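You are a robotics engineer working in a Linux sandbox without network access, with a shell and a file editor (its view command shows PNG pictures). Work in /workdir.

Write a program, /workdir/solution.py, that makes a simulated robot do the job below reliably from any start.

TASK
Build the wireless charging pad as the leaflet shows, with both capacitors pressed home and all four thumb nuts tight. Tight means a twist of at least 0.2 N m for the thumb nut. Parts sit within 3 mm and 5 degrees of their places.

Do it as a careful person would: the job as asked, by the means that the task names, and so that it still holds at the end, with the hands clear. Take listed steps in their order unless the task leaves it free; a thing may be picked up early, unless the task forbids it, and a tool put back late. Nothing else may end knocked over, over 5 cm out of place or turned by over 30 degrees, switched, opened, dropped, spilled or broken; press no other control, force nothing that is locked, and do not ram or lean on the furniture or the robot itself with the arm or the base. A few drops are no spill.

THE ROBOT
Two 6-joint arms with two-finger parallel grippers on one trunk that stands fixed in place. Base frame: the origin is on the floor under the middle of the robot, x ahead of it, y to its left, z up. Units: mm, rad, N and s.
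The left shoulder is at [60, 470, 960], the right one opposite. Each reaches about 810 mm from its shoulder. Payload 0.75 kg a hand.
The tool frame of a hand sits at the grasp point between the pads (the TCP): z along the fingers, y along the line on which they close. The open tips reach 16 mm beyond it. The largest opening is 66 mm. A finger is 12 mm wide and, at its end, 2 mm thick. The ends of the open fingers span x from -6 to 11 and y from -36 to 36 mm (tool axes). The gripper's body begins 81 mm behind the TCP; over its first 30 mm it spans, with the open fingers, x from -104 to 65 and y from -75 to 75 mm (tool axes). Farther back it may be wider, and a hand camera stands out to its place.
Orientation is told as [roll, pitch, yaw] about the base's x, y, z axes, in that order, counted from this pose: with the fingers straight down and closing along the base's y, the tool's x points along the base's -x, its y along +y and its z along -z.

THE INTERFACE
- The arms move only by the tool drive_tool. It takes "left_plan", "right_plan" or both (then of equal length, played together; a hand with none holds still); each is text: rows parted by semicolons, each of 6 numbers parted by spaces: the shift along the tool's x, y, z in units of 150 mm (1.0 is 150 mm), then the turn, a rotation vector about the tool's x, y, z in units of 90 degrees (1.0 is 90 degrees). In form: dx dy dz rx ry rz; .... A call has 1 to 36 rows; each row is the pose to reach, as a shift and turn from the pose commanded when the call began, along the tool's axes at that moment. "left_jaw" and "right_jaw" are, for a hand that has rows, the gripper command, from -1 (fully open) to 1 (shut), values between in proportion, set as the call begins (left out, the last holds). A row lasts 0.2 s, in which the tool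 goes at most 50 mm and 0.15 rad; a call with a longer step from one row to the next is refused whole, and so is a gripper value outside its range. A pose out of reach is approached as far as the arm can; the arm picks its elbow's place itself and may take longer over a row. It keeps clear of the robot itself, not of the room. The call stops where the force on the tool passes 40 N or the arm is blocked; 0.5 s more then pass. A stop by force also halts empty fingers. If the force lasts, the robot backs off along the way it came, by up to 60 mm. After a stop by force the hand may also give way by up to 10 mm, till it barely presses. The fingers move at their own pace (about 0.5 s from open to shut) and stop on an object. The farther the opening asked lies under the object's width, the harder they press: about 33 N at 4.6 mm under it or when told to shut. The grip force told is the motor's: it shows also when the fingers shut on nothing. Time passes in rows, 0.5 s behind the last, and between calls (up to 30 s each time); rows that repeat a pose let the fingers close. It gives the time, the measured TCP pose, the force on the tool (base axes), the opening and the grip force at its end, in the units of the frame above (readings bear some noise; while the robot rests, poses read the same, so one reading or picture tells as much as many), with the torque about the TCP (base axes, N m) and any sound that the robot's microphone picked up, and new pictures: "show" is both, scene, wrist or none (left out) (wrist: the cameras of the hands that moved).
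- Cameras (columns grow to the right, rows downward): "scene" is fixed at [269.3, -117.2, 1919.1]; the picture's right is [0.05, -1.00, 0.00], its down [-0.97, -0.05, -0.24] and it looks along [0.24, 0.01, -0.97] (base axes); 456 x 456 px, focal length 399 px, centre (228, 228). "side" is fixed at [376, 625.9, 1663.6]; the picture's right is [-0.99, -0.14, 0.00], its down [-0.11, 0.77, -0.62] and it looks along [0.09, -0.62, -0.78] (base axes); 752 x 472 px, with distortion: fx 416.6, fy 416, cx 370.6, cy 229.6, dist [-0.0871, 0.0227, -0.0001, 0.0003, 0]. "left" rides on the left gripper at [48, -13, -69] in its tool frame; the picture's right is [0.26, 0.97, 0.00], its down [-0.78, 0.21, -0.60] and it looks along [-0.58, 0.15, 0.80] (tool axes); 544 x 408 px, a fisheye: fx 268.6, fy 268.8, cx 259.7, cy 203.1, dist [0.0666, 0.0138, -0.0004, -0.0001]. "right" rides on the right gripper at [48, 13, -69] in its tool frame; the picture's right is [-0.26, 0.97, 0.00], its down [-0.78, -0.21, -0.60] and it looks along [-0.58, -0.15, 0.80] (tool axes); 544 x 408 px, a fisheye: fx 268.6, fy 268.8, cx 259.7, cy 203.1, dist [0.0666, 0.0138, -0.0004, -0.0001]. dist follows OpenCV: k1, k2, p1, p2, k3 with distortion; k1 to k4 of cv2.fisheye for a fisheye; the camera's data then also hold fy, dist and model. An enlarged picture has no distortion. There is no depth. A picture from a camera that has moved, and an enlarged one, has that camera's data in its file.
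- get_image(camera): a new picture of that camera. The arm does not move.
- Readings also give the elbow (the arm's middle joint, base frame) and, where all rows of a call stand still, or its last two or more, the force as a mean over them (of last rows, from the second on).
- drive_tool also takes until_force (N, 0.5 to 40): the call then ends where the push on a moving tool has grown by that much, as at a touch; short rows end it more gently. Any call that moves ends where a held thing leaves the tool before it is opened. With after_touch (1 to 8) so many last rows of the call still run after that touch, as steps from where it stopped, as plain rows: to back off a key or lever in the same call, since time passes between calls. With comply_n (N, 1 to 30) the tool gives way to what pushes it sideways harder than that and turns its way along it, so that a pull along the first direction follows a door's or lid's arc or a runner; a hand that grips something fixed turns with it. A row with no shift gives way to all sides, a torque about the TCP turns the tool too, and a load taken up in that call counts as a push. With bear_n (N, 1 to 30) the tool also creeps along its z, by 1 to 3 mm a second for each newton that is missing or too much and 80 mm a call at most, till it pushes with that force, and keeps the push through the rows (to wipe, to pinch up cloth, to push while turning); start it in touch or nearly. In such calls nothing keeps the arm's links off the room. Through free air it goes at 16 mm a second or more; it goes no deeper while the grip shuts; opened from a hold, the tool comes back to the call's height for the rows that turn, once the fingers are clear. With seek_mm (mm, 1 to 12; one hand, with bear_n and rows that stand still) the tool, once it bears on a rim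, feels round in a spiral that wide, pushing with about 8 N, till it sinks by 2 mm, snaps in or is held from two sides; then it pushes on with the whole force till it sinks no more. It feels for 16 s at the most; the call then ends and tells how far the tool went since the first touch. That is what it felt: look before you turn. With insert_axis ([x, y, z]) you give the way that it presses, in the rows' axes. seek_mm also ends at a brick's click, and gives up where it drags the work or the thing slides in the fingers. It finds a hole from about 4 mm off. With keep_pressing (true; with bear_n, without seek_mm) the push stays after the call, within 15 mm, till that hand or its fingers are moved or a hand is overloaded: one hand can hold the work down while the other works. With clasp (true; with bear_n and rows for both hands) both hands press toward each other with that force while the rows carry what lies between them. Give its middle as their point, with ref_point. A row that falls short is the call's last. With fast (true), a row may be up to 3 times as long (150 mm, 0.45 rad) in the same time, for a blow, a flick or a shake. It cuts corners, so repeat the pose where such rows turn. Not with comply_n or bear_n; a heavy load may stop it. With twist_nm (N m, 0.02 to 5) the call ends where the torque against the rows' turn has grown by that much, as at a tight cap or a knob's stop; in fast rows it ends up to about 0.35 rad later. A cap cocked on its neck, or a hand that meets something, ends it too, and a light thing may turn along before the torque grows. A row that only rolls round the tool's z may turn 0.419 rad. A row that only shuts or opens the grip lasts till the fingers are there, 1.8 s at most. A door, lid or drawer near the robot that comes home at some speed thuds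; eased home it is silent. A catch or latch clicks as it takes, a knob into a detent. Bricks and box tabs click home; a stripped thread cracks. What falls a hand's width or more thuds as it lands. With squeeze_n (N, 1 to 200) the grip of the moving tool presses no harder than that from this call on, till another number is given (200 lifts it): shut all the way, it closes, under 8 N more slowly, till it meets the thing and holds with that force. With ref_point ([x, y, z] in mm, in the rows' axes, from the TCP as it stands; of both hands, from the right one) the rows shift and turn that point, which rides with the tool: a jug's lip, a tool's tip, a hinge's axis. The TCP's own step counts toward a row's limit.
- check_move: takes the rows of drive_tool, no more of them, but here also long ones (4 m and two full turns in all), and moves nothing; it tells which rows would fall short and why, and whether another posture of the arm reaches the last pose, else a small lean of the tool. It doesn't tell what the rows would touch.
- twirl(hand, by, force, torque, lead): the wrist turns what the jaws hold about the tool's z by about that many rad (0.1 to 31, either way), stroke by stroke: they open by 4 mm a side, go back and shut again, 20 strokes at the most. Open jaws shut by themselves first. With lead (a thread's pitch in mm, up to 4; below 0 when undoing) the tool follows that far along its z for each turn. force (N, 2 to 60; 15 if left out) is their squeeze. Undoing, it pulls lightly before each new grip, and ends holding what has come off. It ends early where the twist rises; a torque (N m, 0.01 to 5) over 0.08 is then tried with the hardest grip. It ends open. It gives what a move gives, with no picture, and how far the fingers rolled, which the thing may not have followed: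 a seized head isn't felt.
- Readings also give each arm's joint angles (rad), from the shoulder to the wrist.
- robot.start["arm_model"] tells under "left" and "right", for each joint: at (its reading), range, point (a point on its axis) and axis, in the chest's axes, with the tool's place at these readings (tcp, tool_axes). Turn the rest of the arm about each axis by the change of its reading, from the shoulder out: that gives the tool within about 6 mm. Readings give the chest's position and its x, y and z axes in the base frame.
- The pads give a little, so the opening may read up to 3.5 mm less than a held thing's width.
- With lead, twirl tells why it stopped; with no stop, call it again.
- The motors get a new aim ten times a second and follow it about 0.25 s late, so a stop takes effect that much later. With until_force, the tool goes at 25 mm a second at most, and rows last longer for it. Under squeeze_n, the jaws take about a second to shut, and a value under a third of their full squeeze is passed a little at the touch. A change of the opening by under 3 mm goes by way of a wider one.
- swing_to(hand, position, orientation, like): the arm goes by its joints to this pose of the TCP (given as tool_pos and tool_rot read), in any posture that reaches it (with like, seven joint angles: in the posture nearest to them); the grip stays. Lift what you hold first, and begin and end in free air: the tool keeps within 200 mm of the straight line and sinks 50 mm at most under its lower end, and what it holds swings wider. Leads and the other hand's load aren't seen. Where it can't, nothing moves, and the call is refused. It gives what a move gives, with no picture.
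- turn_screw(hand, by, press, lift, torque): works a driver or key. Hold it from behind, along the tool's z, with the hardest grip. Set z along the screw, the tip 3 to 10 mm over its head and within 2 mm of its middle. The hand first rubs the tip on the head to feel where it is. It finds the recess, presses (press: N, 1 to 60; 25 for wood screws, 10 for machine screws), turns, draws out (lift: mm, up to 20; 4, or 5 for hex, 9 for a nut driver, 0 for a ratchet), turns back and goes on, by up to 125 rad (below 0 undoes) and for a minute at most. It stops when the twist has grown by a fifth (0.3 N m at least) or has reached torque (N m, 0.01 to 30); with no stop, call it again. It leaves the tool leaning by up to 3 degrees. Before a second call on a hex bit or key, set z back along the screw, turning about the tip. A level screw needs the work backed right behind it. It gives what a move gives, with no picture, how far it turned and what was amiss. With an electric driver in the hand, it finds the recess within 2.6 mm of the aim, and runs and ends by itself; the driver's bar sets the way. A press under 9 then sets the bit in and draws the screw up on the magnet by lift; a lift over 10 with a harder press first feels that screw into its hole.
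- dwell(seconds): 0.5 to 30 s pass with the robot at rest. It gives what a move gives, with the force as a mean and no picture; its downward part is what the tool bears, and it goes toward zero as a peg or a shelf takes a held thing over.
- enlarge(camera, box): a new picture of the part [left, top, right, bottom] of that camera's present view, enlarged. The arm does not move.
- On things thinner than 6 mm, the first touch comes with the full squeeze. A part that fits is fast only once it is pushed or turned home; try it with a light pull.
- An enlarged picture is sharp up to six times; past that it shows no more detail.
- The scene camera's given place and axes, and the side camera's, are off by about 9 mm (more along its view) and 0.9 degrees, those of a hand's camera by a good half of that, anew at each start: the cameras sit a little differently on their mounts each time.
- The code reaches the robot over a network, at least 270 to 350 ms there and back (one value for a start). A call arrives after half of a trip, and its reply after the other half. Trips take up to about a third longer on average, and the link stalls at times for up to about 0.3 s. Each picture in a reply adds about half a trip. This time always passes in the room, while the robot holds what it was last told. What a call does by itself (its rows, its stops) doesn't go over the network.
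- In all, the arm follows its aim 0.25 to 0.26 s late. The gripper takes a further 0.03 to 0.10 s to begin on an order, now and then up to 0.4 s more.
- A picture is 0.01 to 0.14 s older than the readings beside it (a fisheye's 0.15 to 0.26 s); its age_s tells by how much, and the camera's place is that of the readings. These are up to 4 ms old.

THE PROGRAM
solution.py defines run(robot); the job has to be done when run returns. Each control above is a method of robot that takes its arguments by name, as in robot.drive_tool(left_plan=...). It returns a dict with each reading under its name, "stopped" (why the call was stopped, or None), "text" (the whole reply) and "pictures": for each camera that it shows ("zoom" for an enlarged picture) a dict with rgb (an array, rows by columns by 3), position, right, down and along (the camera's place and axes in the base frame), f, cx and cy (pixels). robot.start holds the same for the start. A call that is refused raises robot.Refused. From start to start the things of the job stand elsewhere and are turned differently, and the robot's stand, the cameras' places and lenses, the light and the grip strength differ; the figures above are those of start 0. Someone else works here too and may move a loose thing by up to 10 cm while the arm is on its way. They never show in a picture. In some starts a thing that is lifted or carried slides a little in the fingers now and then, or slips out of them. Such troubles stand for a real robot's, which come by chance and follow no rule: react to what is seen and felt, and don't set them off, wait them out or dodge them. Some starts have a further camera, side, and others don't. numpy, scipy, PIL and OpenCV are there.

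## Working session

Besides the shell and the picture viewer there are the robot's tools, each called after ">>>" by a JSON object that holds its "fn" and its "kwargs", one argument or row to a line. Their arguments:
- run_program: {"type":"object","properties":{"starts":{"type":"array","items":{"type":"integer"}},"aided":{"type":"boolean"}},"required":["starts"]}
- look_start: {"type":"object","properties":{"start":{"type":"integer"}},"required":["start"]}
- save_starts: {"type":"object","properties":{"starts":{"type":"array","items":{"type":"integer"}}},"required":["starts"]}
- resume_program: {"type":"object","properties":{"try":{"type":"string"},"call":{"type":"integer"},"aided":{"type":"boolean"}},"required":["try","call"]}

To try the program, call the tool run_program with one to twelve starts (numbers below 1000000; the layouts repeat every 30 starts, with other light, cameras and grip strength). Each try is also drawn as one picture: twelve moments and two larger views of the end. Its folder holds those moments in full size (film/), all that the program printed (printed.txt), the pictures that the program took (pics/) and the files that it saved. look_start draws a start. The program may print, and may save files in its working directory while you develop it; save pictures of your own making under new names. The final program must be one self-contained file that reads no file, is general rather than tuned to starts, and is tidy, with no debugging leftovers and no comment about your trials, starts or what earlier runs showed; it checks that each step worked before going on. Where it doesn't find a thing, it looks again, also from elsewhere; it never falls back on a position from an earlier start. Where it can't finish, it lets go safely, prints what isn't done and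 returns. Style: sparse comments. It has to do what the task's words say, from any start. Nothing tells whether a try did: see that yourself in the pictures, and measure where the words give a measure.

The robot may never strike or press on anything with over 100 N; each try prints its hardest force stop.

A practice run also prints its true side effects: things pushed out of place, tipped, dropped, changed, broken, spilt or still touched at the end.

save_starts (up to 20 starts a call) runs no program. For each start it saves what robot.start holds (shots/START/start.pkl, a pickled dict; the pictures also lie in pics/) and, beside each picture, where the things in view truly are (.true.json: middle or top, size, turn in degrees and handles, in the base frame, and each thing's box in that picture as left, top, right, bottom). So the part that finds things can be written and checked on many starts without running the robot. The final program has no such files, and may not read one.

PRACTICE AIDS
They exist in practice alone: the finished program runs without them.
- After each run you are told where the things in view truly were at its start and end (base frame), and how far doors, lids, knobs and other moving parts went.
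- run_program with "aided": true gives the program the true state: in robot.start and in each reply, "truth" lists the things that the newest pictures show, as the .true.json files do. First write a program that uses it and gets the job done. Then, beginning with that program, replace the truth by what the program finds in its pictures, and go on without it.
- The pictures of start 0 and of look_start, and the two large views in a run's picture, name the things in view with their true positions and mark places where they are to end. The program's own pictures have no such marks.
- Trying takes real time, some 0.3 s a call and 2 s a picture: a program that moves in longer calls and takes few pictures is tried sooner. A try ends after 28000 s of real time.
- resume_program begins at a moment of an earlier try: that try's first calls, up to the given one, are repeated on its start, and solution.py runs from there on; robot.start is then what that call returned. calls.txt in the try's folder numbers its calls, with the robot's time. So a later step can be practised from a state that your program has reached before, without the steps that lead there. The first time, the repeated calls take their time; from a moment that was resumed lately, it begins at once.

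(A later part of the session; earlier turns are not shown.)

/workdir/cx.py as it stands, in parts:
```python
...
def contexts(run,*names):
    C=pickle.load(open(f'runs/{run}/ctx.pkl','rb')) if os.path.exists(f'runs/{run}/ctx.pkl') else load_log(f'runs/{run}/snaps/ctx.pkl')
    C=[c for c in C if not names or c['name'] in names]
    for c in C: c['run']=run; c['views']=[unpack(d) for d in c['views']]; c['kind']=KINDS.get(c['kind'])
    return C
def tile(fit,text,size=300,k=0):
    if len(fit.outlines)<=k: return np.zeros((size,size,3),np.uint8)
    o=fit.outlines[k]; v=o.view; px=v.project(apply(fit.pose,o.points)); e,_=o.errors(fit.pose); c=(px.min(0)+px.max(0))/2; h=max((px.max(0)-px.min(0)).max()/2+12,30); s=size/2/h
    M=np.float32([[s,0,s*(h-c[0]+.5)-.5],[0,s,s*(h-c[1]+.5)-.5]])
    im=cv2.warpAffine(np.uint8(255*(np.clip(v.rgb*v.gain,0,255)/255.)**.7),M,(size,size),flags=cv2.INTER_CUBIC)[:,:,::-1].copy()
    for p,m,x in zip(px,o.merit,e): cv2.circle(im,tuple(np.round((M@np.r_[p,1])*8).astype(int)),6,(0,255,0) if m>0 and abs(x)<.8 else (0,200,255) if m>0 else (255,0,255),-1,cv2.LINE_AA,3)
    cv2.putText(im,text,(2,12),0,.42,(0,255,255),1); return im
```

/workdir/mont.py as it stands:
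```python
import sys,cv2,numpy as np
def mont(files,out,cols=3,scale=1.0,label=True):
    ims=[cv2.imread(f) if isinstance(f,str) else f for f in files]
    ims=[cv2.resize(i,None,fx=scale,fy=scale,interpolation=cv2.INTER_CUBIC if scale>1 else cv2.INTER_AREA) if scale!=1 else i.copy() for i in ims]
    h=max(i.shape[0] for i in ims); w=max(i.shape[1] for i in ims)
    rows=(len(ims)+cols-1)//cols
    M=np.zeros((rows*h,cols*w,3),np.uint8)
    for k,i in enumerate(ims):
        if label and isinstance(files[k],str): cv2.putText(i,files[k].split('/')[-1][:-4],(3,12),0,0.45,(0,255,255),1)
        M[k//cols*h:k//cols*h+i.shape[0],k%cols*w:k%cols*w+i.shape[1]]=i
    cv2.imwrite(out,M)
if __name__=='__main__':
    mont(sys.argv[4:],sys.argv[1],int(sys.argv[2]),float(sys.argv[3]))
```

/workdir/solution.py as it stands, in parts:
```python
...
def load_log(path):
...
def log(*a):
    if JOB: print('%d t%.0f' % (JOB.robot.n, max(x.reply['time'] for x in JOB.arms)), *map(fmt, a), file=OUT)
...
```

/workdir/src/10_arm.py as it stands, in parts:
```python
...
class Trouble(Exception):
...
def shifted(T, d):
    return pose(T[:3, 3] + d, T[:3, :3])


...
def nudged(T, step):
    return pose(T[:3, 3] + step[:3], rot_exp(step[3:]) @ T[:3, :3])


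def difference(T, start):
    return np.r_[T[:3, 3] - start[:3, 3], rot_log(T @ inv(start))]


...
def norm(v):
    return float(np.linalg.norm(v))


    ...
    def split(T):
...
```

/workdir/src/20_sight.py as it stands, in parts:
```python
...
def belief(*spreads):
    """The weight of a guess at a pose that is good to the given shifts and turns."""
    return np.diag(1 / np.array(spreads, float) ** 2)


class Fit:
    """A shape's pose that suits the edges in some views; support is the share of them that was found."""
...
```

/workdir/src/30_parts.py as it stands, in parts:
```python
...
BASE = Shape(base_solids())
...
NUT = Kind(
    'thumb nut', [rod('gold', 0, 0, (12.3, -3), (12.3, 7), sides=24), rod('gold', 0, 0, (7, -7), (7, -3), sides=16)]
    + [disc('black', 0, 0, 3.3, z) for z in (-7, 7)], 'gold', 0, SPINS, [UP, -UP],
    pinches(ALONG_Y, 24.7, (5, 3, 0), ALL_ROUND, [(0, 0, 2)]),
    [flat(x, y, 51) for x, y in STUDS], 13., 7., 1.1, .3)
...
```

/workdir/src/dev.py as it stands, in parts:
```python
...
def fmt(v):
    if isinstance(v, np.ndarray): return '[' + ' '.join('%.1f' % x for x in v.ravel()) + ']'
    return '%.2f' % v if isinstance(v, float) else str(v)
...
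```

```bash
cd /workdir; cat cx.py t1.py t2.py t3.py j1.py o.sh sn.py; ls runs | tail -20
```

```text
import glob,sys
exec(''.join(open(f).read() for f in sorted(glob.glob('/workdir/src/[1-9]*.py'))+['/workdir/src/dev.py']))
from mont import mont
KINDS={k.name:k for k in LEAFLET_ORDER}
def unpack(d):
    v=View.__new__(View); v.veiled=False; v.__dict__.update(d); v.rgb=cv2.imdecode(d['rgb'],1); N=NAMED()
    v.others=[(fingers(s[1]) if isinstance(s,tuple) else getattr(N[s],'shape',N[s]),T) for s,T in d['others']]; return v
def contexts(run,*names):
    C=pickle.load(open(f'runs/{run}/ctx.pkl','rb')) if os.path.exists(f'runs/{run}/ctx.pkl') else load_log(f'runs/{run}/snaps/ctx.pkl')
    C=[c for c in C if not names or c['name'] in names]
    for c in C: c['run']=run; c['views']=[unpack(d) for d in c['views']]; c['kind']=KINDS.get(c['kind'])
    return C
def tile(fit,text,size=300,k=0):
    if len(fit.outlines)<=k: return np.zeros((size,size,3),np.uint8)
    o=fit.outlines[k]; v=o.view; px=v.project(apply(fit.pose,o.points)); e,_=o.errors(fit.pose); c=(px.min(0)+px.max(0))/2; h=max((px.max(0)-px.min(0)).max()/2+12,30); s=size/2/h
    M=np.float32([[s,0,s*(h-c[0]+.5)-.5],[0,s,s*(h-c[1]+.5)-.5]])
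    im=cv2.warpAffine(np.uint8(255*(np.clip(v.rgb*v.gain,0,255)/255.)**.7),M,(size,size),flags=cv2.INTER_CUBIC)[:,:,::-1].copy()
    for p,m,x in zip(px,o.merit,e): cv2.circle(im,tuple(np.round((M@np.r_[p,1])*8).astype(int)),6,(0,255,0) if m>0 and abs(x)<.8 else (0,200,255) if m>0 else (255,0,255),-1,cv2.LINE_AA,3)
    cv2.putText(im,text,(2,12),0,.42,(0,255,255),1); return im
exec(open('cx.py').read())
C=contexts('014_start0'); rng=np.random.default_rng(0); ims=[]
for c in C:
    if c['name']!='refit' or not c['flat']: continue
    k=c['kind']; P=belief(5,5,.3,.004,.004,.3); f=Fit(c['views'],k.shape,c['guess'],P,5.,doubtful=True); errs=[]
    for _ in range(4):
        g=nudged(c['guess'],rng.normal(0,1,6)*(3,3,0,0,0,.08*(not k.round)))
        st=roughly(c['views'][0],k.shape,g,level_steps(9,1.5,0 if k.round else 12))
        h=max((Fit(c['views'],k.shape,g,P,5.,s,doubtful=True) for s in (g,st)),key=lambda f:f.support); errs.append(norm(difference(k.nearest(h.pose,f.pose),f.pose)*(1,1,1,25,25,25)))
    far=[Fit(c['views'],k.shape,shifted(c['guess'],d),P,5.,doubtful=True).support for d in ((30,0,0),(0,30,0),(-25,-25,0))]
    print(c['n'],k.name,'%.2f'%f.support,f.count,fmt(difference(f.pose,c['guess'])*K),fmt(np.array(errs)),np.array(far)); ims.append(tile(f,'%d %.2f'%(c['n'],f.support),250))
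mont(ims[:18],'v/a.png',6)
exec(open('cx.py').read())
class Fake:
    def __init__(s,run):
        L=load_log(f'runs/{run}/log.pkl'); s.start=dict(L[0]['r']); s.start['pictures']={k:pic_of(L[0],k) for k in s.start['pictures']}
job=restore(Job(Fake('014_start0')),'runs/014_start0/snaps/state0032.pkl'); b=job.bench
b.base=b.work_place(); print(b.base[:3,3]); b.parts=[]
for dy in (0,100):
  b.base=shifted(b.base,(0,dy,0)); b.parts=[]
  for k in LEAFLET_ORDER:
    for s in k.seats: p=Part(k,b.base@s); p.seat=s; b.parts.append(p)
  for nut in b.parts[-4:]:
    t=time.time(); a,st=b.best_stroke(job.arms,nut); q=a.joints_for(b.base@st); print(where(nut.pose),a.side,len(st),'lean %.0f'%(np.arccos(-st[0][2,2])/DEG),q[0],q[-1],time.time()-t)
import glob,re,numpy as np,sys
np.set_printoptions(precision=2,suppress=True,linewidth=200)
for f in sorted(glob.glob(f'runs/{sys.argv[1]}_*/out.txt')):
    kind=None; first={}; big=[]; IN={}
    for l in open(f):
        w=l.split()
        if w[2]=='carry': kind=w[3]
        if w[2]=='shut': fresh=True
        if w[2] in('held','in'):
            v=np.array(l.split('[')[1].split(']')[0].split(),float)
            if w[2]=='in': IN.setdefault(kind,[]).append(v); continue
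            if fresh: first.setdefault(kind,[]).append(v)
            elif np.linalg.norm(v[:3])>1.5 or abs(v[4])>2.5: big.append((w[0],kind,w[3],v[[0,2,4]].tolist()))
            fresh=False
    print(f[5:-8],*['%s n%d m%s s%s'%(k,len(v),np.median(v,0)[[0,2,4]],np.std(v,0)[[0,2,4]]) for k,v in first.items()]); print('   big',big[:6]); 
    for k,v in IN.items(): print('   in',k,np.array(v)[:,:5].round(1).tolist()[:4])
exec(open('lg.py').read().split("if __name__")[0])
import re
for run in sys.argv[1:]:
    r,s=run.split('_'); d=f'{int(r):03d}_start{s}'; H={int(l.split()[0]):l for l in open(f'runs/{d}/out.txt') if ' home ' in l}; rows=[]
    for e,side,aim,read in walk(d):
        if e['n'] in H:
            q=ik(side,read); el=int(H[e['n']].split()[4]); dq=(ik(side,aim)-q+Arm.SAG*weight_on(side,q))*1000
            rows.append((e['n'],side=='left',el,q[2],q[3],q[4],*dq,e['kw'][side+'_plan'].count(';')+1))
    R=np.array(rows)
    if len(sys.argv)==2:
        for x in R[(R[:,0]>=107)&(R[:,0]<150)]: print(fmt(x))
    for el in (1,-1):
        m=R[:,2]==el
        if m.any(): print(run,el,m.sum(),'median',np.median(R[m,6:12],0),'mad',1.5*np.median(np.abs(R[m,6:12]-np.median(R[m,6:12],0)),0))
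#!/bin/bash
# o.sh run start lo hi [grep -v pattern]
awk -v lo=$3 -v hi=$4 '$1>=lo && $1<=hi' runs/$(printf %03d $1)_start$2/out.txt | grep -v "CHECKPOINT" | grep -Ev "${5:-XXXX}" | sed -E 's/ t[0-9]+ / /; s/-0\.0/0/g; s/([ [])0\.0/\10/g; s/([ [-])0\./\1./g' | cut -c1-150
import sys,glob,cv2,numpy as np
from mont import mont
# sn.py size cols run:pattern ...
size,cols=int(sys.argv[1]),int(sys.argv[2]); ims=[]
for a in sys.argv[3:]:
    run,pats=a.split(':'); r,s=run.split('_')
    for pat in pats.split(','):
        if '-' in pat:
            lo,rest=pat.split('-'); hi=''.join(c for c in rest if c.isdigit()); nm=rest[len(hi):]
            fs=[f for f in sorted(glob.glob(f'runs/{int(r):03d}_start{s}/snaps/*_{nm}*.jpg')) if int(lo)<=int(f.split('/')[-1][:4])<=int(hi)]
        else:
            n=''.join(c for c in pat if c.isdigit()); nm=pat[len(n):]
            fs=sorted(glob.glob(f'runs/{int(r):03d}_start{s}/snaps/{("%04d"%int(n)) if n else "*"}_{nm}*.jpg'))
        for f in fs:
            im=cv2.imread(f); k=size/im.shape[1]; im=cv2.resize(im,None,fx=k,fy=k,interpolation=cv2.INTER_AREA if k<1 else cv2.INTER_CUBIC)
            cv2.putText(im,s+' '+f.split('/')[-1].lstrip('0').rsplit('_',1)[0],(2,12),0,.42,(0,255,255),1); ims.append(im)
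mont(ims,'v/a.png',cols)
013_start14
014_start0
014_start3
015_start0
015_start3
016_start0
016_start3
016_start7
017_start0
017_start3
018_start3
019_start0
019_start3
019_start7
020_start0
020_start19
020_start2
020_start3
020_start4
020_start7
```

View /workdir/start0/pics/000_scene.png

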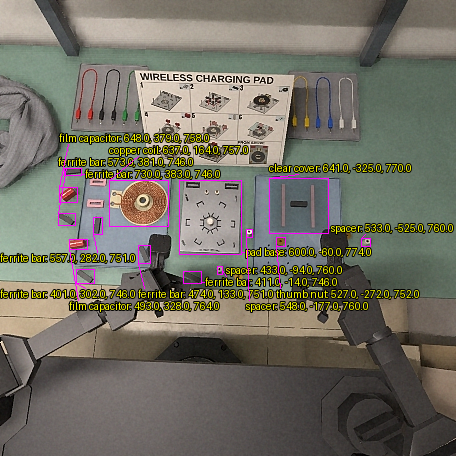

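```bash
cd /workdir; export OMP_NUM_THREADS=1; cat > t4.py <<'E'
exec(open('cx.py').read())
ims=[]
for run in sys.argv[1:]:
    C=contexts('020_start'+run,'refit'); out={}
    for c in C:
        k=c['kind']; P=belief(5,5,.3,.004,.004,.3) if c['flat'] else belief(3,3,2,.08,.08,.1)
        if len(out.get(k.name,[]))>=5: continue
        f=Fit(c['views'],k.shape,c['guess'],P,5.,doubtful=True)
        far=[Fit(c['views'],k.shape,shifted(c['guess'],d),P,5.,doubtful=True).support for d in ((35,0,0),(0,35,0),(-28,-28,0))]
        out.setdefault(k.name,[]).append('%d %.2f>%.2f(%.2f)'%(c['n'],c['support'],f.support,max(far)))
        if k is NUT and len(ims)<18: ims.append(tile(f,'%s %d %.2f'%(run,c['n'],f.support),250))
    for k,v in out.items(): print(run,k,*v)
mont(ims,'v/a.png',6)
E
python3 t4.py 3 19 2 0 4 7
```

```text
3 thumb nut 34 0.38>0.68(0.38) 38 0.40>0.72(0.35) 42 0.43>0.69(0.39) 46 0.44>0.68(0.29) 50 0.45>0.68(0.33)
19 thumb nut 33 0.85>0.86(0.26) 43 0.73>0.75(0.16) 45 0.33>0.67(0.26) 90 0.46>0.65(0.20) 105 0.45>0.66(0.19)
19 spacer 50 0.85>0.86(0.28) 60 0.90>0.91(0.19) 61 0.87>0.87(0.33) 71 0.90>0.89(0.24)
19 ferrite bar 73 0.11>0.11(0.52) 78 0.79>0.81(0.45) 88 0.93>0.92(0.64) 94 0.80>0.82(0.24) 104 0.82>0.82(0.23)
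2 thumb nut 33 0.76>0.79(0.21) 43 0.74>0.78(0.29) 183 0.73>0.73(0.24) 199 0.66>0.72(0.16) 217 0.62>0.76(0.33)
2 spacer 45 0.83>0.90(0.26) 55 0.84>0.88(0.29) 70 0.86>0.88(0.30) 94 0.84>0.88(0.27) 123 0.87>0.89(0.16)
2 cover 166 0.62>0.64(0.33)
0 thumb nut 33 0.70>0.76(0.24) 43 0.64>0.72(0.25)
0 spacer 44 0.82>0.85(0.29) 54 0.90>0.93(0.22) 81 0.88>0.89(0.24) 107 0.86>0.88(0.28) 152 0.84>0.89(0.24)
0 ferrite bar 55 0.84>0.84(0.28) 65 0.76>0.77(0.25)
4 ferrite bar 34 0.93>0.92(0.25) 45 0.91>0.91(0.33) 46 0.75>0.77(0.16) 56 0.77>0.78(0.37) 70 0.85>0.86(0.22)
7 thumb nut 33 0.68>0.75(0.29) 43 0.53>0.73(0.31)
7 spacer 56 0.81>0.82(0.21) 85 0.63>0.59(0.22) 123 0.87>0.92(0.12) 163 0.64>0.65(0.46) 165 0.88>0.88(0.49)
7 cover 275 0.62>0.65(0.38) 299 0.64>0.67(0.39) 303 0.64>0.66(0.41) 316 0.66>0.67(0.40) 320 0.65>0.68(0.41)
```

```bash
cd /workdir; export OMP_NUM_THREADS=1; cat > t5.py <<'E'
exec(open('cx.py').read())
for s in sys.argv[2:]:
    d=f'runs/{sys.argv[1]}_start{s}'; L=load_log(d+'/log.pkl'); rows=0; prev=0; pics=0; idle=[]
    for e in L[1:]:
        t=e['r'].get('time',prev); n=max([e['kw'].get(k+'_plan','').count(';')+1 for k in('left','right')]) if e['name']=='drive_tool' else 10
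        rows+=n; pics+=len(e['r']['pictures']); idle.append(t-prev-.2*n-.5); prev=t
    idle=np.array(idle)
    fs=sorted(glob.glob(d+'/snaps/*.jpg')); m=[(int(os.path.basename(f)[:4]),os.path.getmtime(f)) for f in fs]
    print(s,'calls',len(L),'rows',rows,'pics',pics,'T',prev,'rows s',rows*.2,'idle',idle.sum().round(),'median idle',np.median(idle).round(2),'n>3',(idle>3).sum(),idle[idle>3].sum().round(),'real',round(m[-1][1]-m[0][1]),'robot',round(L[m[-1][0]]['r']['time']-L[m[0][0]]['r']['time']),'first',round(m[0][1]-os.path.getmtime(d+'/solution.py')))
E
python3 t5.py 020 0 2 3 4 7 19; ls -la --time-style=full-iso runs/020_start2 | head -20; ls -la --time-style=full-iso runs/020_start2/snaps | awk '{print $7,$9}' | sed -n '4~25p'
```

```text
0 calls 481 rows 4481 pics 282 T 1407.3 rows s 896.2 idle 271.0 median idle 0.6 n>3 1 10.0 real 2446 robot 1280 first 372
2 calls 456 rows 4105 pics 201 T 1338.5 rows s 821.0 idle 290.0 median idle 0.5 n>3 16 65.0 real 2302 robot 1205 first 377
3 calls 115 rows 1761 pics 108 T 502.4 rows s 352.20000000000005 idle 93.0 median idle 0.7 n>3 1 10.0 real 949 robot 377 first 365
4 calls 421 rows 4617 pics 221 T 1349.5 rows s 923.4000000000001 idle 216.0 median idle 0.5 n>3 1 10.0 real 2234 robot 1224 first 334
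7 calls 443 rows 4375 pics 208 T 1339.1 rows s 875.0 idle 243.0 median idle 0.5 n>3 9 39.0 real 2198 robot 1202 first 375
19 calls 154 rows 2048 pics 108 T 587.4 rows s 409.6 idle 101.0 median idle 0.6 n>3 1 10.0 real 1021 robot 463 first 332
total 20920
drwxr-xr-x  5 agent agent     4096 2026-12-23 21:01:09.837309094 +0000 .
drwxr-xr-x 59 agent agent     4096 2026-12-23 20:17:19.737212966 +0000 ..
-rw-r--r--  1 agent agent    10434 1970-01-01 00:00:00.000000000 +0000 calls.txt
drwxr-xr-x  2 agent agent     4096 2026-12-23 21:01:09.797309092 +0000 film
-rw-r--r--  1 agent agent  1115595 1970-01-01 00:00:00.000000000 +0000 film.png
-rw-r--r--  1 agent agent 20087106 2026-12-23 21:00:12.353306993 +0000 log.pkl
-rw-r--r--  1 agent agent    32684 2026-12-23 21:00:12.353306993 +0000 out.txt
drwxr-xr-x  2 agent agent    20480 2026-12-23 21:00:03.763362514 +0000 pics
-rw-r--r--  1 agent agent       43 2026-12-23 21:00:06.513306779 +0000 printed.txt
drwxr-xr-x  2 agent agent    12288 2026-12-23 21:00:06.517306779 +0000 snaps
-rw-r--r--  1 agent agent   107681 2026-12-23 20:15:18.476834680 +0000 solution.py
20:21:35.414879012 0032_found_1.jpg
20:24:58.396939364 0055_refit_26.jpg
20:31:03.862700480 0103_held_50.jpg
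20:36:39.055378871 0149_base_77.jpg
20:39:21.690077408 0188_held_100.jpg
20:41:04.984384741 0212_held_125.jpg
20:45:26.209916200 0266_held_150.jpg
20:49:46.676156265 0325_held_176.jpg
20:54:21.181529144 0386_refit_201.jpg
20:59:27.541493873 0446_base_227.jpg
20:49:03.119683952 state0317.pkl
```

```bash
cd /workdir; grep -l "seek_mm" runs/*/solution.py *.py | head; grep -l "bear_n" runs/*/solution.py *.py | head; for s in 2; do ./o.sh 20 $s 56 135 'home|CHECK' | head -150; done
```

```text
56 base .86 700 [-.2 0 .3 0 .1 0]
58 reached [.3 .2 -.1 -.3 0 -.2]
59 shut 19.70 of 20.00 25.00
60 sliding [-2.1 .6 -.5 .1 .6 .3] [1.7 -.5 0 0 0 -.1]
61 sliding [.1 .2 -.2 .1 .5 .4] [1.6 -.6 0 0 0 -.4]
62 sliding [.4 .2 .2 -.1 .2 0] [1.3 -.8 0 0 0 -.3]
63 sliding [-.4 -1.5 .2 0 .2 .1] [1.6 .4 0 0 0 -.4]
64 sliding [0 -.9 .6 -.1 .6 -.2] [1.6 1.1 0 0 0 -.3]
65 sliding [-.4 -.7 .6 -.4 .3 -.1] [1.9 1.7 0 0 0 -.2]
68 base .86 700 [1.6 -.2 .9 -.1 0 1.1]
68 routes spacer [1.5 .2 0 0]
68 carry spacer r(505,-360,760 t0) w16 l0 q1.42 g9 -> r(324,-62,771 t0) w16 l0 q1.25 g9 seat
70 refit spacer .86 204 True [-.9 .1 .2 .1 .1 0]
72 reached [-.9 .1 -1.4 -.1 .1 -.4]
73 shut 14.60 of 16 24.60
74 held .81 186 [.4 .3 -.3 .6 .1 1.7] w 14.6
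75 held .78 185 [0 0 0 .1 -.2 .4] w 14.6
75 base .77 360 [.2 -.2 -.1 -.1 0 0]
76 held .77 185 [0 0 -.1 0 0 .7] w 14.6
76 base .73 370 [-.4 .1 -.3 -.1 0 .1]
76 lined up [1.5 -.7 61.1 .2 0 -.9]
77 held .77 185 [0 0 0 0 -.1 .6] w 14.6
77 base .70 364 [.1 -.2 -.3 -.1 -.1 -.1]
77 lined up [.1 -.2 60.3 -.1 0 -.3]
78 lower 52.50 [.6 -.1 54.9 -.1 0 -.3] [1.0 1.1 1.7]
79 lower 47.50 [.5 0 48.3 -.1 0 -.3] [.4 1.7 2.8]
80 lower 42.50 [.2 -.2 43.4 -.1 -.1 -.4] [1.4 1.0 2.0]
81 lower 37.50 [.1 -.3 38.2 -.1 -.1 -.4] [.4 .5 3.0]
82 lower 25.50 [.1 -.2 25.9 -.1 -.1 -.4] [1.4 0 2.5]
83 lower 13.50 [-.2 -.2 14.4 -.1 -.1 -.6] [.7 1.4 1.6]
84 lower 1.50 [0 -.3 2.2 -.2 -.1 -.6] [.9 .8 2.3]
85 lower -1.50 [-.1 -.1 1.2 -.1 -.2 -.5] [1.0 -1.5 7.7]
86 lower -3.50 [0 -.1 1.1 -.1 -.2 -.5] [-.4 -1.4 9.4]
87 lower -5.50 [0 -.1 1.1 -.1 -.3 -.5] [-1.5 -3.1 13.1]
88 held .79 157 [.2 -.1 -.1 -.2 -.2 -.7] w 14.6
88 base .69 264 [.2 .6 .2 .1 .1 .3]
88 in [-.8 -.1 .9 0 -.3 -.1]
92 base .81 687 [-.3 -.3 -.1 -.1 -.1 -.3]
92 base .86 700 [0 -.2 -.2 0 -.1 .1]
92 inspect spacer .82 322 [.5 -.6 -.5 .2 -.4 0]
92 routes spacer [1.5 .2 0]
92 carry spacer l(376,224,765 t0) w16 l6 q1.78 g9 -> l(458,91,771 t0) w16 l6 q1.00 g9 seat
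94 refit spacer .84 215 True [0 -.1 .1 -.1 0 0]
96 reached [-.6 .6 -.7 .2 .1 .1]
97 shut 15.00 of 16 25.00
98 held .83 196 [.9 .1 -1.0 .1 -.2 -.1] w 15.0
99 held .82 196 [.1 0 -.1 -.2 .1 -.8] w 15.0
99 base .91 700 [0 .2 0 -.1 0 .1]
100 held .80 189 [0 0 0 .1 -.1 .1] w 15.0
100 base .90 667 [0 .2 .3 -.1 0 0]
100 lined up [.8 .1 61.1 -.3 -.1 -.1]
101 lower 52.50 [.7 .1 55.7 -.3 -.1 0] [-2.2 3.0 4.5]
102 held .81 189 [0 0 0 -.1 0 .1] w 15.0
102 base .91 700 [.2 -.1 .3 -.1 0 0]
103 held .81 190 [-.1 0 .1 0 0 0] w 15.0
103 base .90 666 [-.3 0 .4 -.1 0 0]
103 lined up [.8 .8 60.3 .1 -.2 -.2]
104 lower 52.50 [1.1 .4 55.8 -.1 -.4 -.2] [1.6 -2.9 7.5]
105 held .80 189 [0 0 -.1 0 0 .3] w 15.0
105 base .91 700 [.3 .4 .3 -.1 0 0]
106 held .81 189 [0 0 .1 .1 .1 .4] w 15.0
106 base .90 679 [-.8 .3 -.1 0 0 .1]
106 lined up [0 .1 61.0 0 .3 -.5]
107 lower 52.50 [1.0 -.6 53.5 -.1 .2 -.4] [.2 -.6 2.4]
108 lower 47.50 [1.1 -.4 48.2 0 .2 -.4] [.2 -.7 1.4]
109 lower 42.50 [.7 .1 42.3 0 .2 -.3] [.2 .6 1.5]
110 lower 37.50 [1.1 -.4 38.4 0 .1 -.3] [-.1 -.9 2.5]
111 lower 25.50 [1.0 -.2 26.2 0 .1 -.2] [.9 0 2.6]
112 lower 13.50 [.8 -.1 15.1 -.1 .2 -.2] [1.4 -.8 2.7]
113 lower 1.50 [.8 -.1 2.8 -.1 .1 -.1] [1.1 -1.9 1.7]
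114 lower -1.50 [.9 -.1 1.1 -.1 .1 -.1] [.4 -.7 6.2]
115 lower -3.50 [1.0 -.2 1.1 -.1 .1 0] [-1.3 .9 9.5]
116 lower -5.50 [1.2 -.2 1.0 -.2 0 0] [-1.5 2.5 10.7]
117 held .81 143 [-.2 0 .1 -.1 -.2 -.1] w 15.0
117 base .84 336 [.4 -.9 .2 -.2 .1 -.2]
117 in [.5 .4 .8 0 -.3 .2]
121 base .89 700 [.5 .3 .5 -.1 0 .1]
121 base .83 700 [-.2 -.2 .4 0 0 0]
121 inspect spacer .79 310 [.9 -.5 -2.1 -.1 .9 0]
121 routes spacer [1.5 .2]
121 carry spacer r(583,-393,760 t0) w16 l12 q1.28 g9 -> r(463,-56,771 t0) w16 l12 q0.95 g9 seat
123 refit spacer .87 213 True [-.9 0 .2 .1 0 0]
125 reached [-.5 .5 -.5 -.2 -.1 .5]
126 shut 15.00 of 16 25.20
127 held .77 194 [0 .3 -.3 -.1 -.4 -.2] w 15.0
128 held .79 192 [0 0 0 0 .2 -.1] w 15.0
128 base .86 700 [-.2 -.2 .2 0 -.1 0]
129 held .77 192 [-.1 -.1 0 .3 .1 .6] w 15.0
129 base .85 696 [.1 0 .1 0 0 0]
129 lined up [0 .1 62.1 0 -.2 -.9]
130 lower 52.50 [-.1 -.3 52.7 0 -.2 -1.0] [1.3 .8 2.6]
131 lower 47.50 [-.3 -.2 47.8 0 -.2 -1.0] [.5 .9 1.9]
132 lower 42.50 [.3 0 43.1 0 -.3 -1.0] [.5 .1 2.1]
133 lower 37.50 [.2 0 37.8 0 -.3 -1.0] [1.4 .9 2.3]
134 lower 25.50 [.2 0 25.8 0 -.3 -1.1] [1.1 2.0 .7]
135 lower 13.50 [-.2 0 13.7 -.1 -.3 -1.1] [1.2 .4 2.2]
```

```bash
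cd /workdir; export OMP_NUM_THREADS=1; cat > t6.py <<'E'
exec(open('cx.py').read())
r,s=sys.argv[1].split('_'); d=f'runs/{int(r):03d}_start{s}'; L=load_log(d+'/log.pkl'); prev=0; out=[]
for e in L[1:]:
    t=e['r'].get('time',prev); n=max([e['kw'].get(k+'_plan','').count(';')+1 for k in('left','right')])
    if int(sys.argv[2])<=e['n']<=int(sys.argv[3]): out.append('%d:%s%d%s %.1f'%(e['n'],'l' if 'left_plan' in e['kw'] else 'r',n,'*'*len(e['r']['pictures']),t-prev))
    prev=t
print(' | '.join(out))
E
python3 t6.py 20_2 1 122; ./o.sh 20 2 160 460 'home|CHECK|lower|held|refit' | head -120
```

```text
1:r1 0.9 | 2:r1 1.1 | 3:r15 3.8 | 4:l11* 3.0 | 5:l15* 5.2 | 6:l16* 4.3 | 7:l13* 3.8 | 8:l14* 4.0 | 9:l16* 4.5 | 10:l14* 4.0 | 11:l14* 4.0 | 12:l14* 3.9 | 13:l12* 3.4 | 14:l12* 3.4 | 15:l14* 3.8 | 16:l12* 3.4 | 17:l13* 3.6 | 18:l9 2.8 | 19:r21* 5.1 | 20:r15* 5.3 | 21:r15* 4.5 | 22:r13* 4.1 | 23:r15* 4.4 | 24:r16* 4.8 | 25:r14* 4.3 | 26:r14* 4.4 | 27:r14* 3.9 | 28:r12* 3.4 | 29:r11* 3.2 | 30:r13* 3.6 | 31:r12* 3.4 | 32:r13* 3.6 | 33:r23* 15.1 | 34:r12 3.4 | 35:r6 2.0 | 36:r4 1.9 | 37:r8* 2.4 | 38:r18* 4.7 | 39:r13 3.7 | 40:r3 1.4 | 41:r2 1.3 | 42:r4 1.8 | 43:r9* 2.6 | 44:r21 5.8 | 45:l22* 5.3 | 46:l13 3.7 | 47:l6 2.0 | 48:l4 1.9 | 49:l8* 2.5 | 50:l18* 4.7 | 51:l13 3.7 | 52:l3 1.5 | 53:l2 1.2 | 54:l4 1.8 | 55:l9* 2.7 | 56:l15* 4.3 | 57:l13 3.6 | 58:l7 2.3 | 59:l4 1.8 | 60:l5 1.8 | 61:l4 1.6 | 62:l5 1.9 | 63:l5 1.9 | 64:l5 1.8 | 65:l3 1.4 | 66:l2 1.3 | 67:l4 1.8 | 68:l9* 2.6 | 69:l21 5.9 | 70:r20* 4.9 | 71:r12 3.6 | 72:r6 2.0 | 73:r4 1.8 | 74:r8* 2.5 | 75:r22* 5.5 | 76:r13* 3.7 | 77:r16* 4.3 | 78:r3 1.7 | 79:r3 1.4 | 80:r3 1.5 | 81:r3 1.4 | 82:r4 1.7 | 83:r4 1.6 | 84:r4 1.6 | 85:r2 1.3 | 86:r2 1.3 | 87:r2 1.2 | 88:r3* 1.4 | 89:r2 1.5 | 90:r4 1.6 | 91:r9* 2.7 | 92:r16* 4.4 | 93:r19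 5.4 | 94:l20* 4.9 | 95:l12 3.4 | 96:l6 2.1 | 97:l4 1.9 | 98:l8* 2.4 | 99:l15* 4.1 | 100:l14* 3.9 | 101:l3 1.7 | 102:l6* 2.0 | 103:l14* 3.9 | 104:l3 1.7 | 105:l6* 2.0 | 106:l14* 3.9 | 107:l3 1.6 | 108:l3 1.4 | 109:l3 1.4 | 110:l3 1.5 | 111:l4 1.7 | 112:l4 1.6 | 113:l4 1.7 | 114:l2 1.2 | 115:l2 1.2 | 116:l2 1.3 | 117:l3* 1.4 | 118:l2 1.4 | 119:l4 1.8 | 120:l9* 2.7 | 121:l15* 4.2 | 122:l20 5.4
161 base .84 430 [-.3 0 .8 0 0 0]
161 in [-.2 .3 .2 .5 -.5 -2.4]
165 base .85 578 [-.1 .6 .2 0 -.1 .1]
165 base .87 700 [.8 .2 -.1 0 -.1 0]
165 inspect spacer .81 339 [-.1 .7 -.9 -.3 -.1 0]
165 routes cover [.6]
165 carry cover r(549,-215,759 t0) w16 l18 q1.04 g9 -> r(391,15,791 t0) w16 l18 q0.93 g9 seat
168 reached [.3 .4 .8 -.2 -.2 -.2]
169 shut 15.60 of 16 25.10
171 base .57 700 [-.5 -.2 0 0 0 -.1]
172 base .58 700 [-.3 -.3 .1 0 0 0]
172 lined up [.8 1.2 22.7 .4 -.4 0]
178 base .48 700 [-.1 .2 .2 0 0 0]
178 in [.6 1.7 0 -.3 .2 .1]
182 base .56 700 [.1 .6 0 0 0 .1]
182 base .55 700 [.8 -.3 -.1 0 -.1 0]
182 inspect cover .65 746 [-.5 .7 .1 -.1 .4 -.2]
182 routes thumb nut [.6 .1 2.5 .3]
182 carry thumb nut r(391,-368,747 t0) w25 l0 q1.93 g9 -> r(324,-62,802 t0) w25 l0 q1.23 g9 seat
185 reached [-1.2 -.7 0 -.3 .2 -.1]
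186 shut 24.10 of 24.70 25.10
188 base .53 546 [-.3 -.5 .1 0 0 -.1]
189 base .48 506 [-.5 -.8 .8 0 0 .1]
189 lined up [1.0 .9 16.4 -.2 -.1 -1.7]
190 base .51 472 [-.1 -.4 .8 0 0 .2]
190 lined up [-1.0 .7 16.7 -.1 0 -.7]
191 base .51 475 [.2 .3 .9 0 .1 0]
191 lined up [-.4 -.7 16.7 .2 -.1 -1.3]
194 base .47 460 [-.4 -.5 .8 0 0 .1]
194 in [-.5 .7 6.6 -.3 -.1 -1.5]
198 base .59 700 [.5 1.3 .2 0 0 -.2]
198 base .64 700 [.3 .3 -.2 0 0 .1]
198 inspect thumb nut .56 406 [-.5 -.4 7.0 1.4 .3 0]
198 routes thumb nut [.6 2.5 .3]
198 carry thumb nut r(415,-168,752 t0) w25 l8 q1.50 g9 -> r(464,-56,802 t0) w25 l8 q0.81 g9 seat
201 reached [-1.0 -.5 -.9 -.2 -.1 .5]
202 shut 23.80 of 24.70 24.40
204 base .62 700 [-.3 -.2 .4 0 0 -.1]
205 base .62 663 [-.3 -.2 .2 0 0 0]
205 lined up [.7 .1 18.1 0 -.1 .4]
207 base .62 700 [.3 .3 .3 0 0 .1]
208 base .61 653 [-.1 -.3 .4 0 0 0]
208 lined up [1.0 .6 17.3 .1 -.3 .1]
209 base .61 655 [-.1 .1 .4 0 0 0]
209 lined up [.3 -.2 17.3 -.1 0 -.4]
212 base .63 613 [.4 -.1 .4 0 .1 0]
212 in [-.4 -.4 6.6 -.1 -.2 -1.0]
216 base .65 700 [-.1 .5 .3 0 .1 0]
216 base .83 491 [.2 0 -.1 .1 0 0]
216 inspect thumb nut .72 408 [-.2 -.8 6.4 0 -.8 0]
216 routes thumb nut [.6 2.5]
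216 carry thumb nut r(393,-111,752 t0) w25 l23 q1.64 g9 -> r(318,86,802 t0) w25 l23 q0.95 g9 seat
220 reached [-.9 -.8 .6 -.2 .1 -.2]
221 shut 23.80 of 24.70 24.80
223 base .16 700 [-.2 -1.7 .1 0 -.1 .2]
223 TROUBLE the base is not where it was
227 down [.8 1.0 1.3 0 0 -.1]
232 base again .42 700 [.1 -.6 -.1 -.1 -.2 -.1]
232 routes thumb nut [.3 .9]
232 carry thumb nut l(357,-26,802 t0) w25 l15 q1.00 g9 -> l(458,91,802 t0) w25 l15 q1.20 g9 seat
235 reached [.5 -.5 .7 0 -.3 .5]
236 shut 23.50 of 24.70 25.30
238 base .22 642 [.2 .5 .4 0 0 .1]
238 TROUBLE the base is not where it was
242 down [1.1 -1.8 1.7 -.4 -.2 .1]
246 base again .41 700 [.3 .5 -.1 0 -.1 0]
246 routes thumb nut [.1 .9]
246 carry thumb nut l(347,46,802 t0) w25 l8 q1.25 g9 -> l(458,91,802 t0) w25 l8 q1.03 g9 seat
249 reached [-.1 0 -.4 0 -.1 -.1]
250 shut 23.50 of 24.70 25.30
252 base .32 700 [-.6 .4 .3 0 0 .1]
252 TROUBLE the base is not where it was
256 down [.4 -1.2 2.0 -.4 -.1 .2]
260 base again .49 700 [-.5 .2 .2 -.1 .2 0]
260 routes thumb nut [.1 .9]
260 carry thumb nut l(345,48,802 t0) w25 l8 q1.26 g9 -> l(458,92,802 t0) w25 l8 q1.03 g9 seat
263 reached [.4 .9 0 0 -.3 -.1]
264 shut 23.50 of 24.70 24.80
266 base .33 700 [-.3 .1 .3 0 0 .1]
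266 TROUBLE the base is not where it was
270 down [.5 -1.5 1.9 -.5 -.1 .2]
274 base again .41 700 [.1 -.4 .2 -.1 .2 0]
274 routes thumb nut [.1 .9]
274 carry thumb nut l(346,47,802 t0) w25 l8 q1.26 g9 -> l(458,91,802 t0) w25 l8 q1.03 g9 seat
278 found thumb nut .72/1.61 (346,46,802 t0)
278 routes thumb nut [.9 .1]
278 carry thumb nut l(346,46,802 t0) w25 l8 q1.25 g9 -> l(458,91,802 t0) w25 l8 q1.03 g9 seat
281 reached [-.7 -.2 -.6 0 .2 -.3]
282 shut 23.50 of 24.70 25.60
286 down [.8 -.6 1.6 -.3 -.1 .4]
289 routes thumb nut [.9 .1]
289 carry thumb nut l(347,44,802 t0) w25 l8 q1.24 g9 -> l(458,91,802 t0) w25 l8 q1.03 g9 seat
292 reached [0 .1 .2 -.1 0 -.1]
293 shut 23.50 of 24.70 25.50
295 base .32 697 [-.3 .4 .3 0 0 .1]
295 TROUBLE the base is not where it was
299 down [.3 -1.5 1.8 -.3 -.2 -.1]
303 base again .49 700 [-.2 .1 0 -.1 .1 .1]
303 routes thumb nut [.9 .1]
303 carry thumb nut l(345,46,802 t0) w25 l8 q1.26 g9 -> l(458,91,802 t0) w25 l8 q1.03 g9 seat
306 reached [.2 .2 -.1 0 -.1 .2]
307 shut 23.50 of 24.70 24.90
309 base .33 700 [.1 .3 .4 0 0 .1]
309 TROUBLE the base is not where it was
313 down [.3 .4 1.7 -.2 -.1 .1]
317 base again .40 700 [.3 -.5 -.2 -.2 .1 0]
317 routes thumb nut [.9 .1]
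317 carry thumb nut l(346,49,802 t0) w25 l8 q1.27 g9 -> l(458,91,802 t0) w25 l8 q1.02 g9 seat
320 reached [.6 -.1 .3 -.2 .1 0]
321 shut 23.50 of 24.70 25.00
323 base .31 700 [-.3 .9 .4 0 0 .1]
323 TROUBLE the base is not where it was
327 down [.6 -.8 1.8 -.3 -.3 -.2]
331 base again .41 700 [-.1 .2 0 0 .1 0]
331 routes thumb nut [.9 .1]
331 carry thumb nut l(347,48,802 t0) w25 l8 q1.26 g9 -> l(458,91,802 t0) w25 l8 q1.03 g9 seat
334 reached [.1 .4 -.7 0 .1 -.2]
335 shut 23.50 of 24.70 25.20
337 base .31 700 [-.3 .5 .3 0 0 .1]
337 TROUBLE the base is not where it was
```

```bash
cd /workdir; export OMP_NUM_THREADS=1; cat > t7.py <<'E'
exec(open('cx.py').read())
ims=[]; rng=np.random.default_rng(0)
for run,lo,hi in (('2',171,270),('7',276,400)):
    C=[c for c in contexts('020_start'+run,'base') if lo<=c['n']<=hi]; P=belief(2,2,1,.005,.005,.02)
    for c in C[::2]:
        v=c['views'][0]; a=Fit([v],BASE,c['guess'],P,6.); v.veiled=True; f=Fit([v],BASE,c['guess'],P,6.)
        e=[norm(difference(Fit([v],BASE,nudged(c['guess'],rng.normal(0,1,6)*(1.5,1.5,0,0,0,.01)),P,6.).pose,f.pose)*(1,1,1,100,100,100)) for _ in range(3)]
        far=max(Fit([v],BASE,shifted(c['guess'],d),P,6.).support for d in ((20,0,0),(0,20,0),(-15,-15,0)))
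        print(run,c['n'],'%.2f>%.2f far %.2f'%(a.support,f.support,far),fmt(difference(f.pose,c['guess'])*K),fmt(difference(f.pose,a.pose)*K),fmt(np.array(e)))
        if c['n'] in (171,189,205,223,238,252,266) and run=='2': ims.append(tile(f,'%d %.2f'%(c['n'],f.support),520))
mont(ims[:4],'v/a.png',2)
E
python3 t7.py
```

```text
2 171 0.57>0.69 far 0.17 [-0.5 -0.2 0.1 -0.0 -0.1 -0.1] [0.0 0.0 0.1 -0.0 -0.1 -0.0] [0.0 0.0 0.1]
2 178 0.49>0.64 far 0.18 [-0.1 0.2 0.3 -0.0 -0.0 0.0] [0.1 -0.0 0.1 -0.1 -0.0 0.0] [0.0 0.0 0.0]
2 182 0.55>0.64 far 0.19 [0.9 -0.2 -0.1 0.0 -0.1 0.0] [0.0 0.0 -0.0 0.0 -0.0 -0.0] [0.1 0.1 0.1]
2 189 0.45>0.58 far 0.27 [-0.1 0.1 0.2 0.0 0.0 0.1] [0.5 0.9 -0.7 0.0 -0.0 -0.1] [0.2 0.3 0.4]
2 191 0.51>0.58 far 0.27 [0.5 1.1 0.4 0.0 0.0 -0.1] [0.3 0.9 -0.5 -0.0 -0.0 -0.1] [0.6 0.7 0.2]
2 198 0.56>0.65 far 0.23 [0.6 1.4 0.2 0.0 -0.0 -0.2] [0.0 0.0 0.1 0.0 -0.0 -0.0] [0.2 0.1 0.2]
2 204 0.61>0.59 far 0.17 [-0.3 -0.2 0.4 0.1 -0.0 -0.1] [-0.0 0.0 -0.0 0.1 -0.0 -0.0] [0.1 0.1 0.1]
2 207 0.62>0.58 far 0.16 [0.2 0.3 0.3 0.0 0.0 0.0] [-0.0 0.0 0.0 0.1 -0.0 -0.0] [0.1 0.1 3.7]
2 209 0.61>0.58 far 0.14 [-0.1 0.2 0.3 0.0 0.1 0.0] [-0.0 0.0 -0.0 -0.0 0.0 0.0] [0.0 0.1 0.0]
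2 216 0.64>0.61 far 0.17 [-0.1 0.5 0.3 0.0 0.1 0.0] [-0.0 0.0 0.0 0.0 -0.0 0.0] [0.0 0.0 0.0]
2 223 0.15>0.51 far 0.17 [-0.2 -2.3 0.5 -0.1 -0.1 0.1] [0.1 -0.9 0.3 -0.1 0.0 0.1] [0.1 4.0 0.2]
2 252 0.27>0.60 far 0.17 [-0.6 0.4 0.3 -0.0 -0.0 0.1] [-0.0 -0.1 -0.0 -0.0 -0.0 0.0] [0.0 0.0 1.8]
7 282 0.43>0.66 far 0.18 [-0.0 0.4 0.1 -0.0 -0.1 -0.1] [-0.0 -0.0 0.2 -0.0 -0.0 -0.0] [0.0 0.0 0.1]
7 285 0.43>0.65 far 0.20 [0.1 -0.0 0.4 0.0 -0.2 0.1] [0.0 -0.1 0.2 -0.0 -0.1 0.0] [0.1 0.0 2.1]
7 292 0.34>0.59 far 0.17 [-0.1 0.0 0.4 0.1 -0.2 0.0] [0.1 -0.0 0.0 0.0 0.0 0.1] [0.0 2.1 0.1]
7 309 0.35>0.63 far 0.17 [-1.1 -0.9 -1.0 -0.0 -0.0 -0.0] [0.0 -0.0 0.0 -0.0 0.0 0.0] [5.5 0.0 0.1]
7 341 0.27>0.63 far 0.17 [-0.2 0.6 0.0 0.0 -0.1 -0.1] [0.1 0.0 0.0 -0.0 -0.1 -0.0] [0.0 0.0 0.0]
7 375 0.46>0.66 far 0.19 [-0.2 0.3 0.3 0.0 -0.1 -0.1] [0.0 -0.0 0.1 -0.0 -0.0 0.0] [0.0 0.0 0.1]
7 382 0.34>0.60 far 0.17 [0.0 0.0 0.4 0.0 -0.1 0.0] [0.0 -0.1 0.2 0.0 0.1 0.1] [0.0 0.0 0.1]
```

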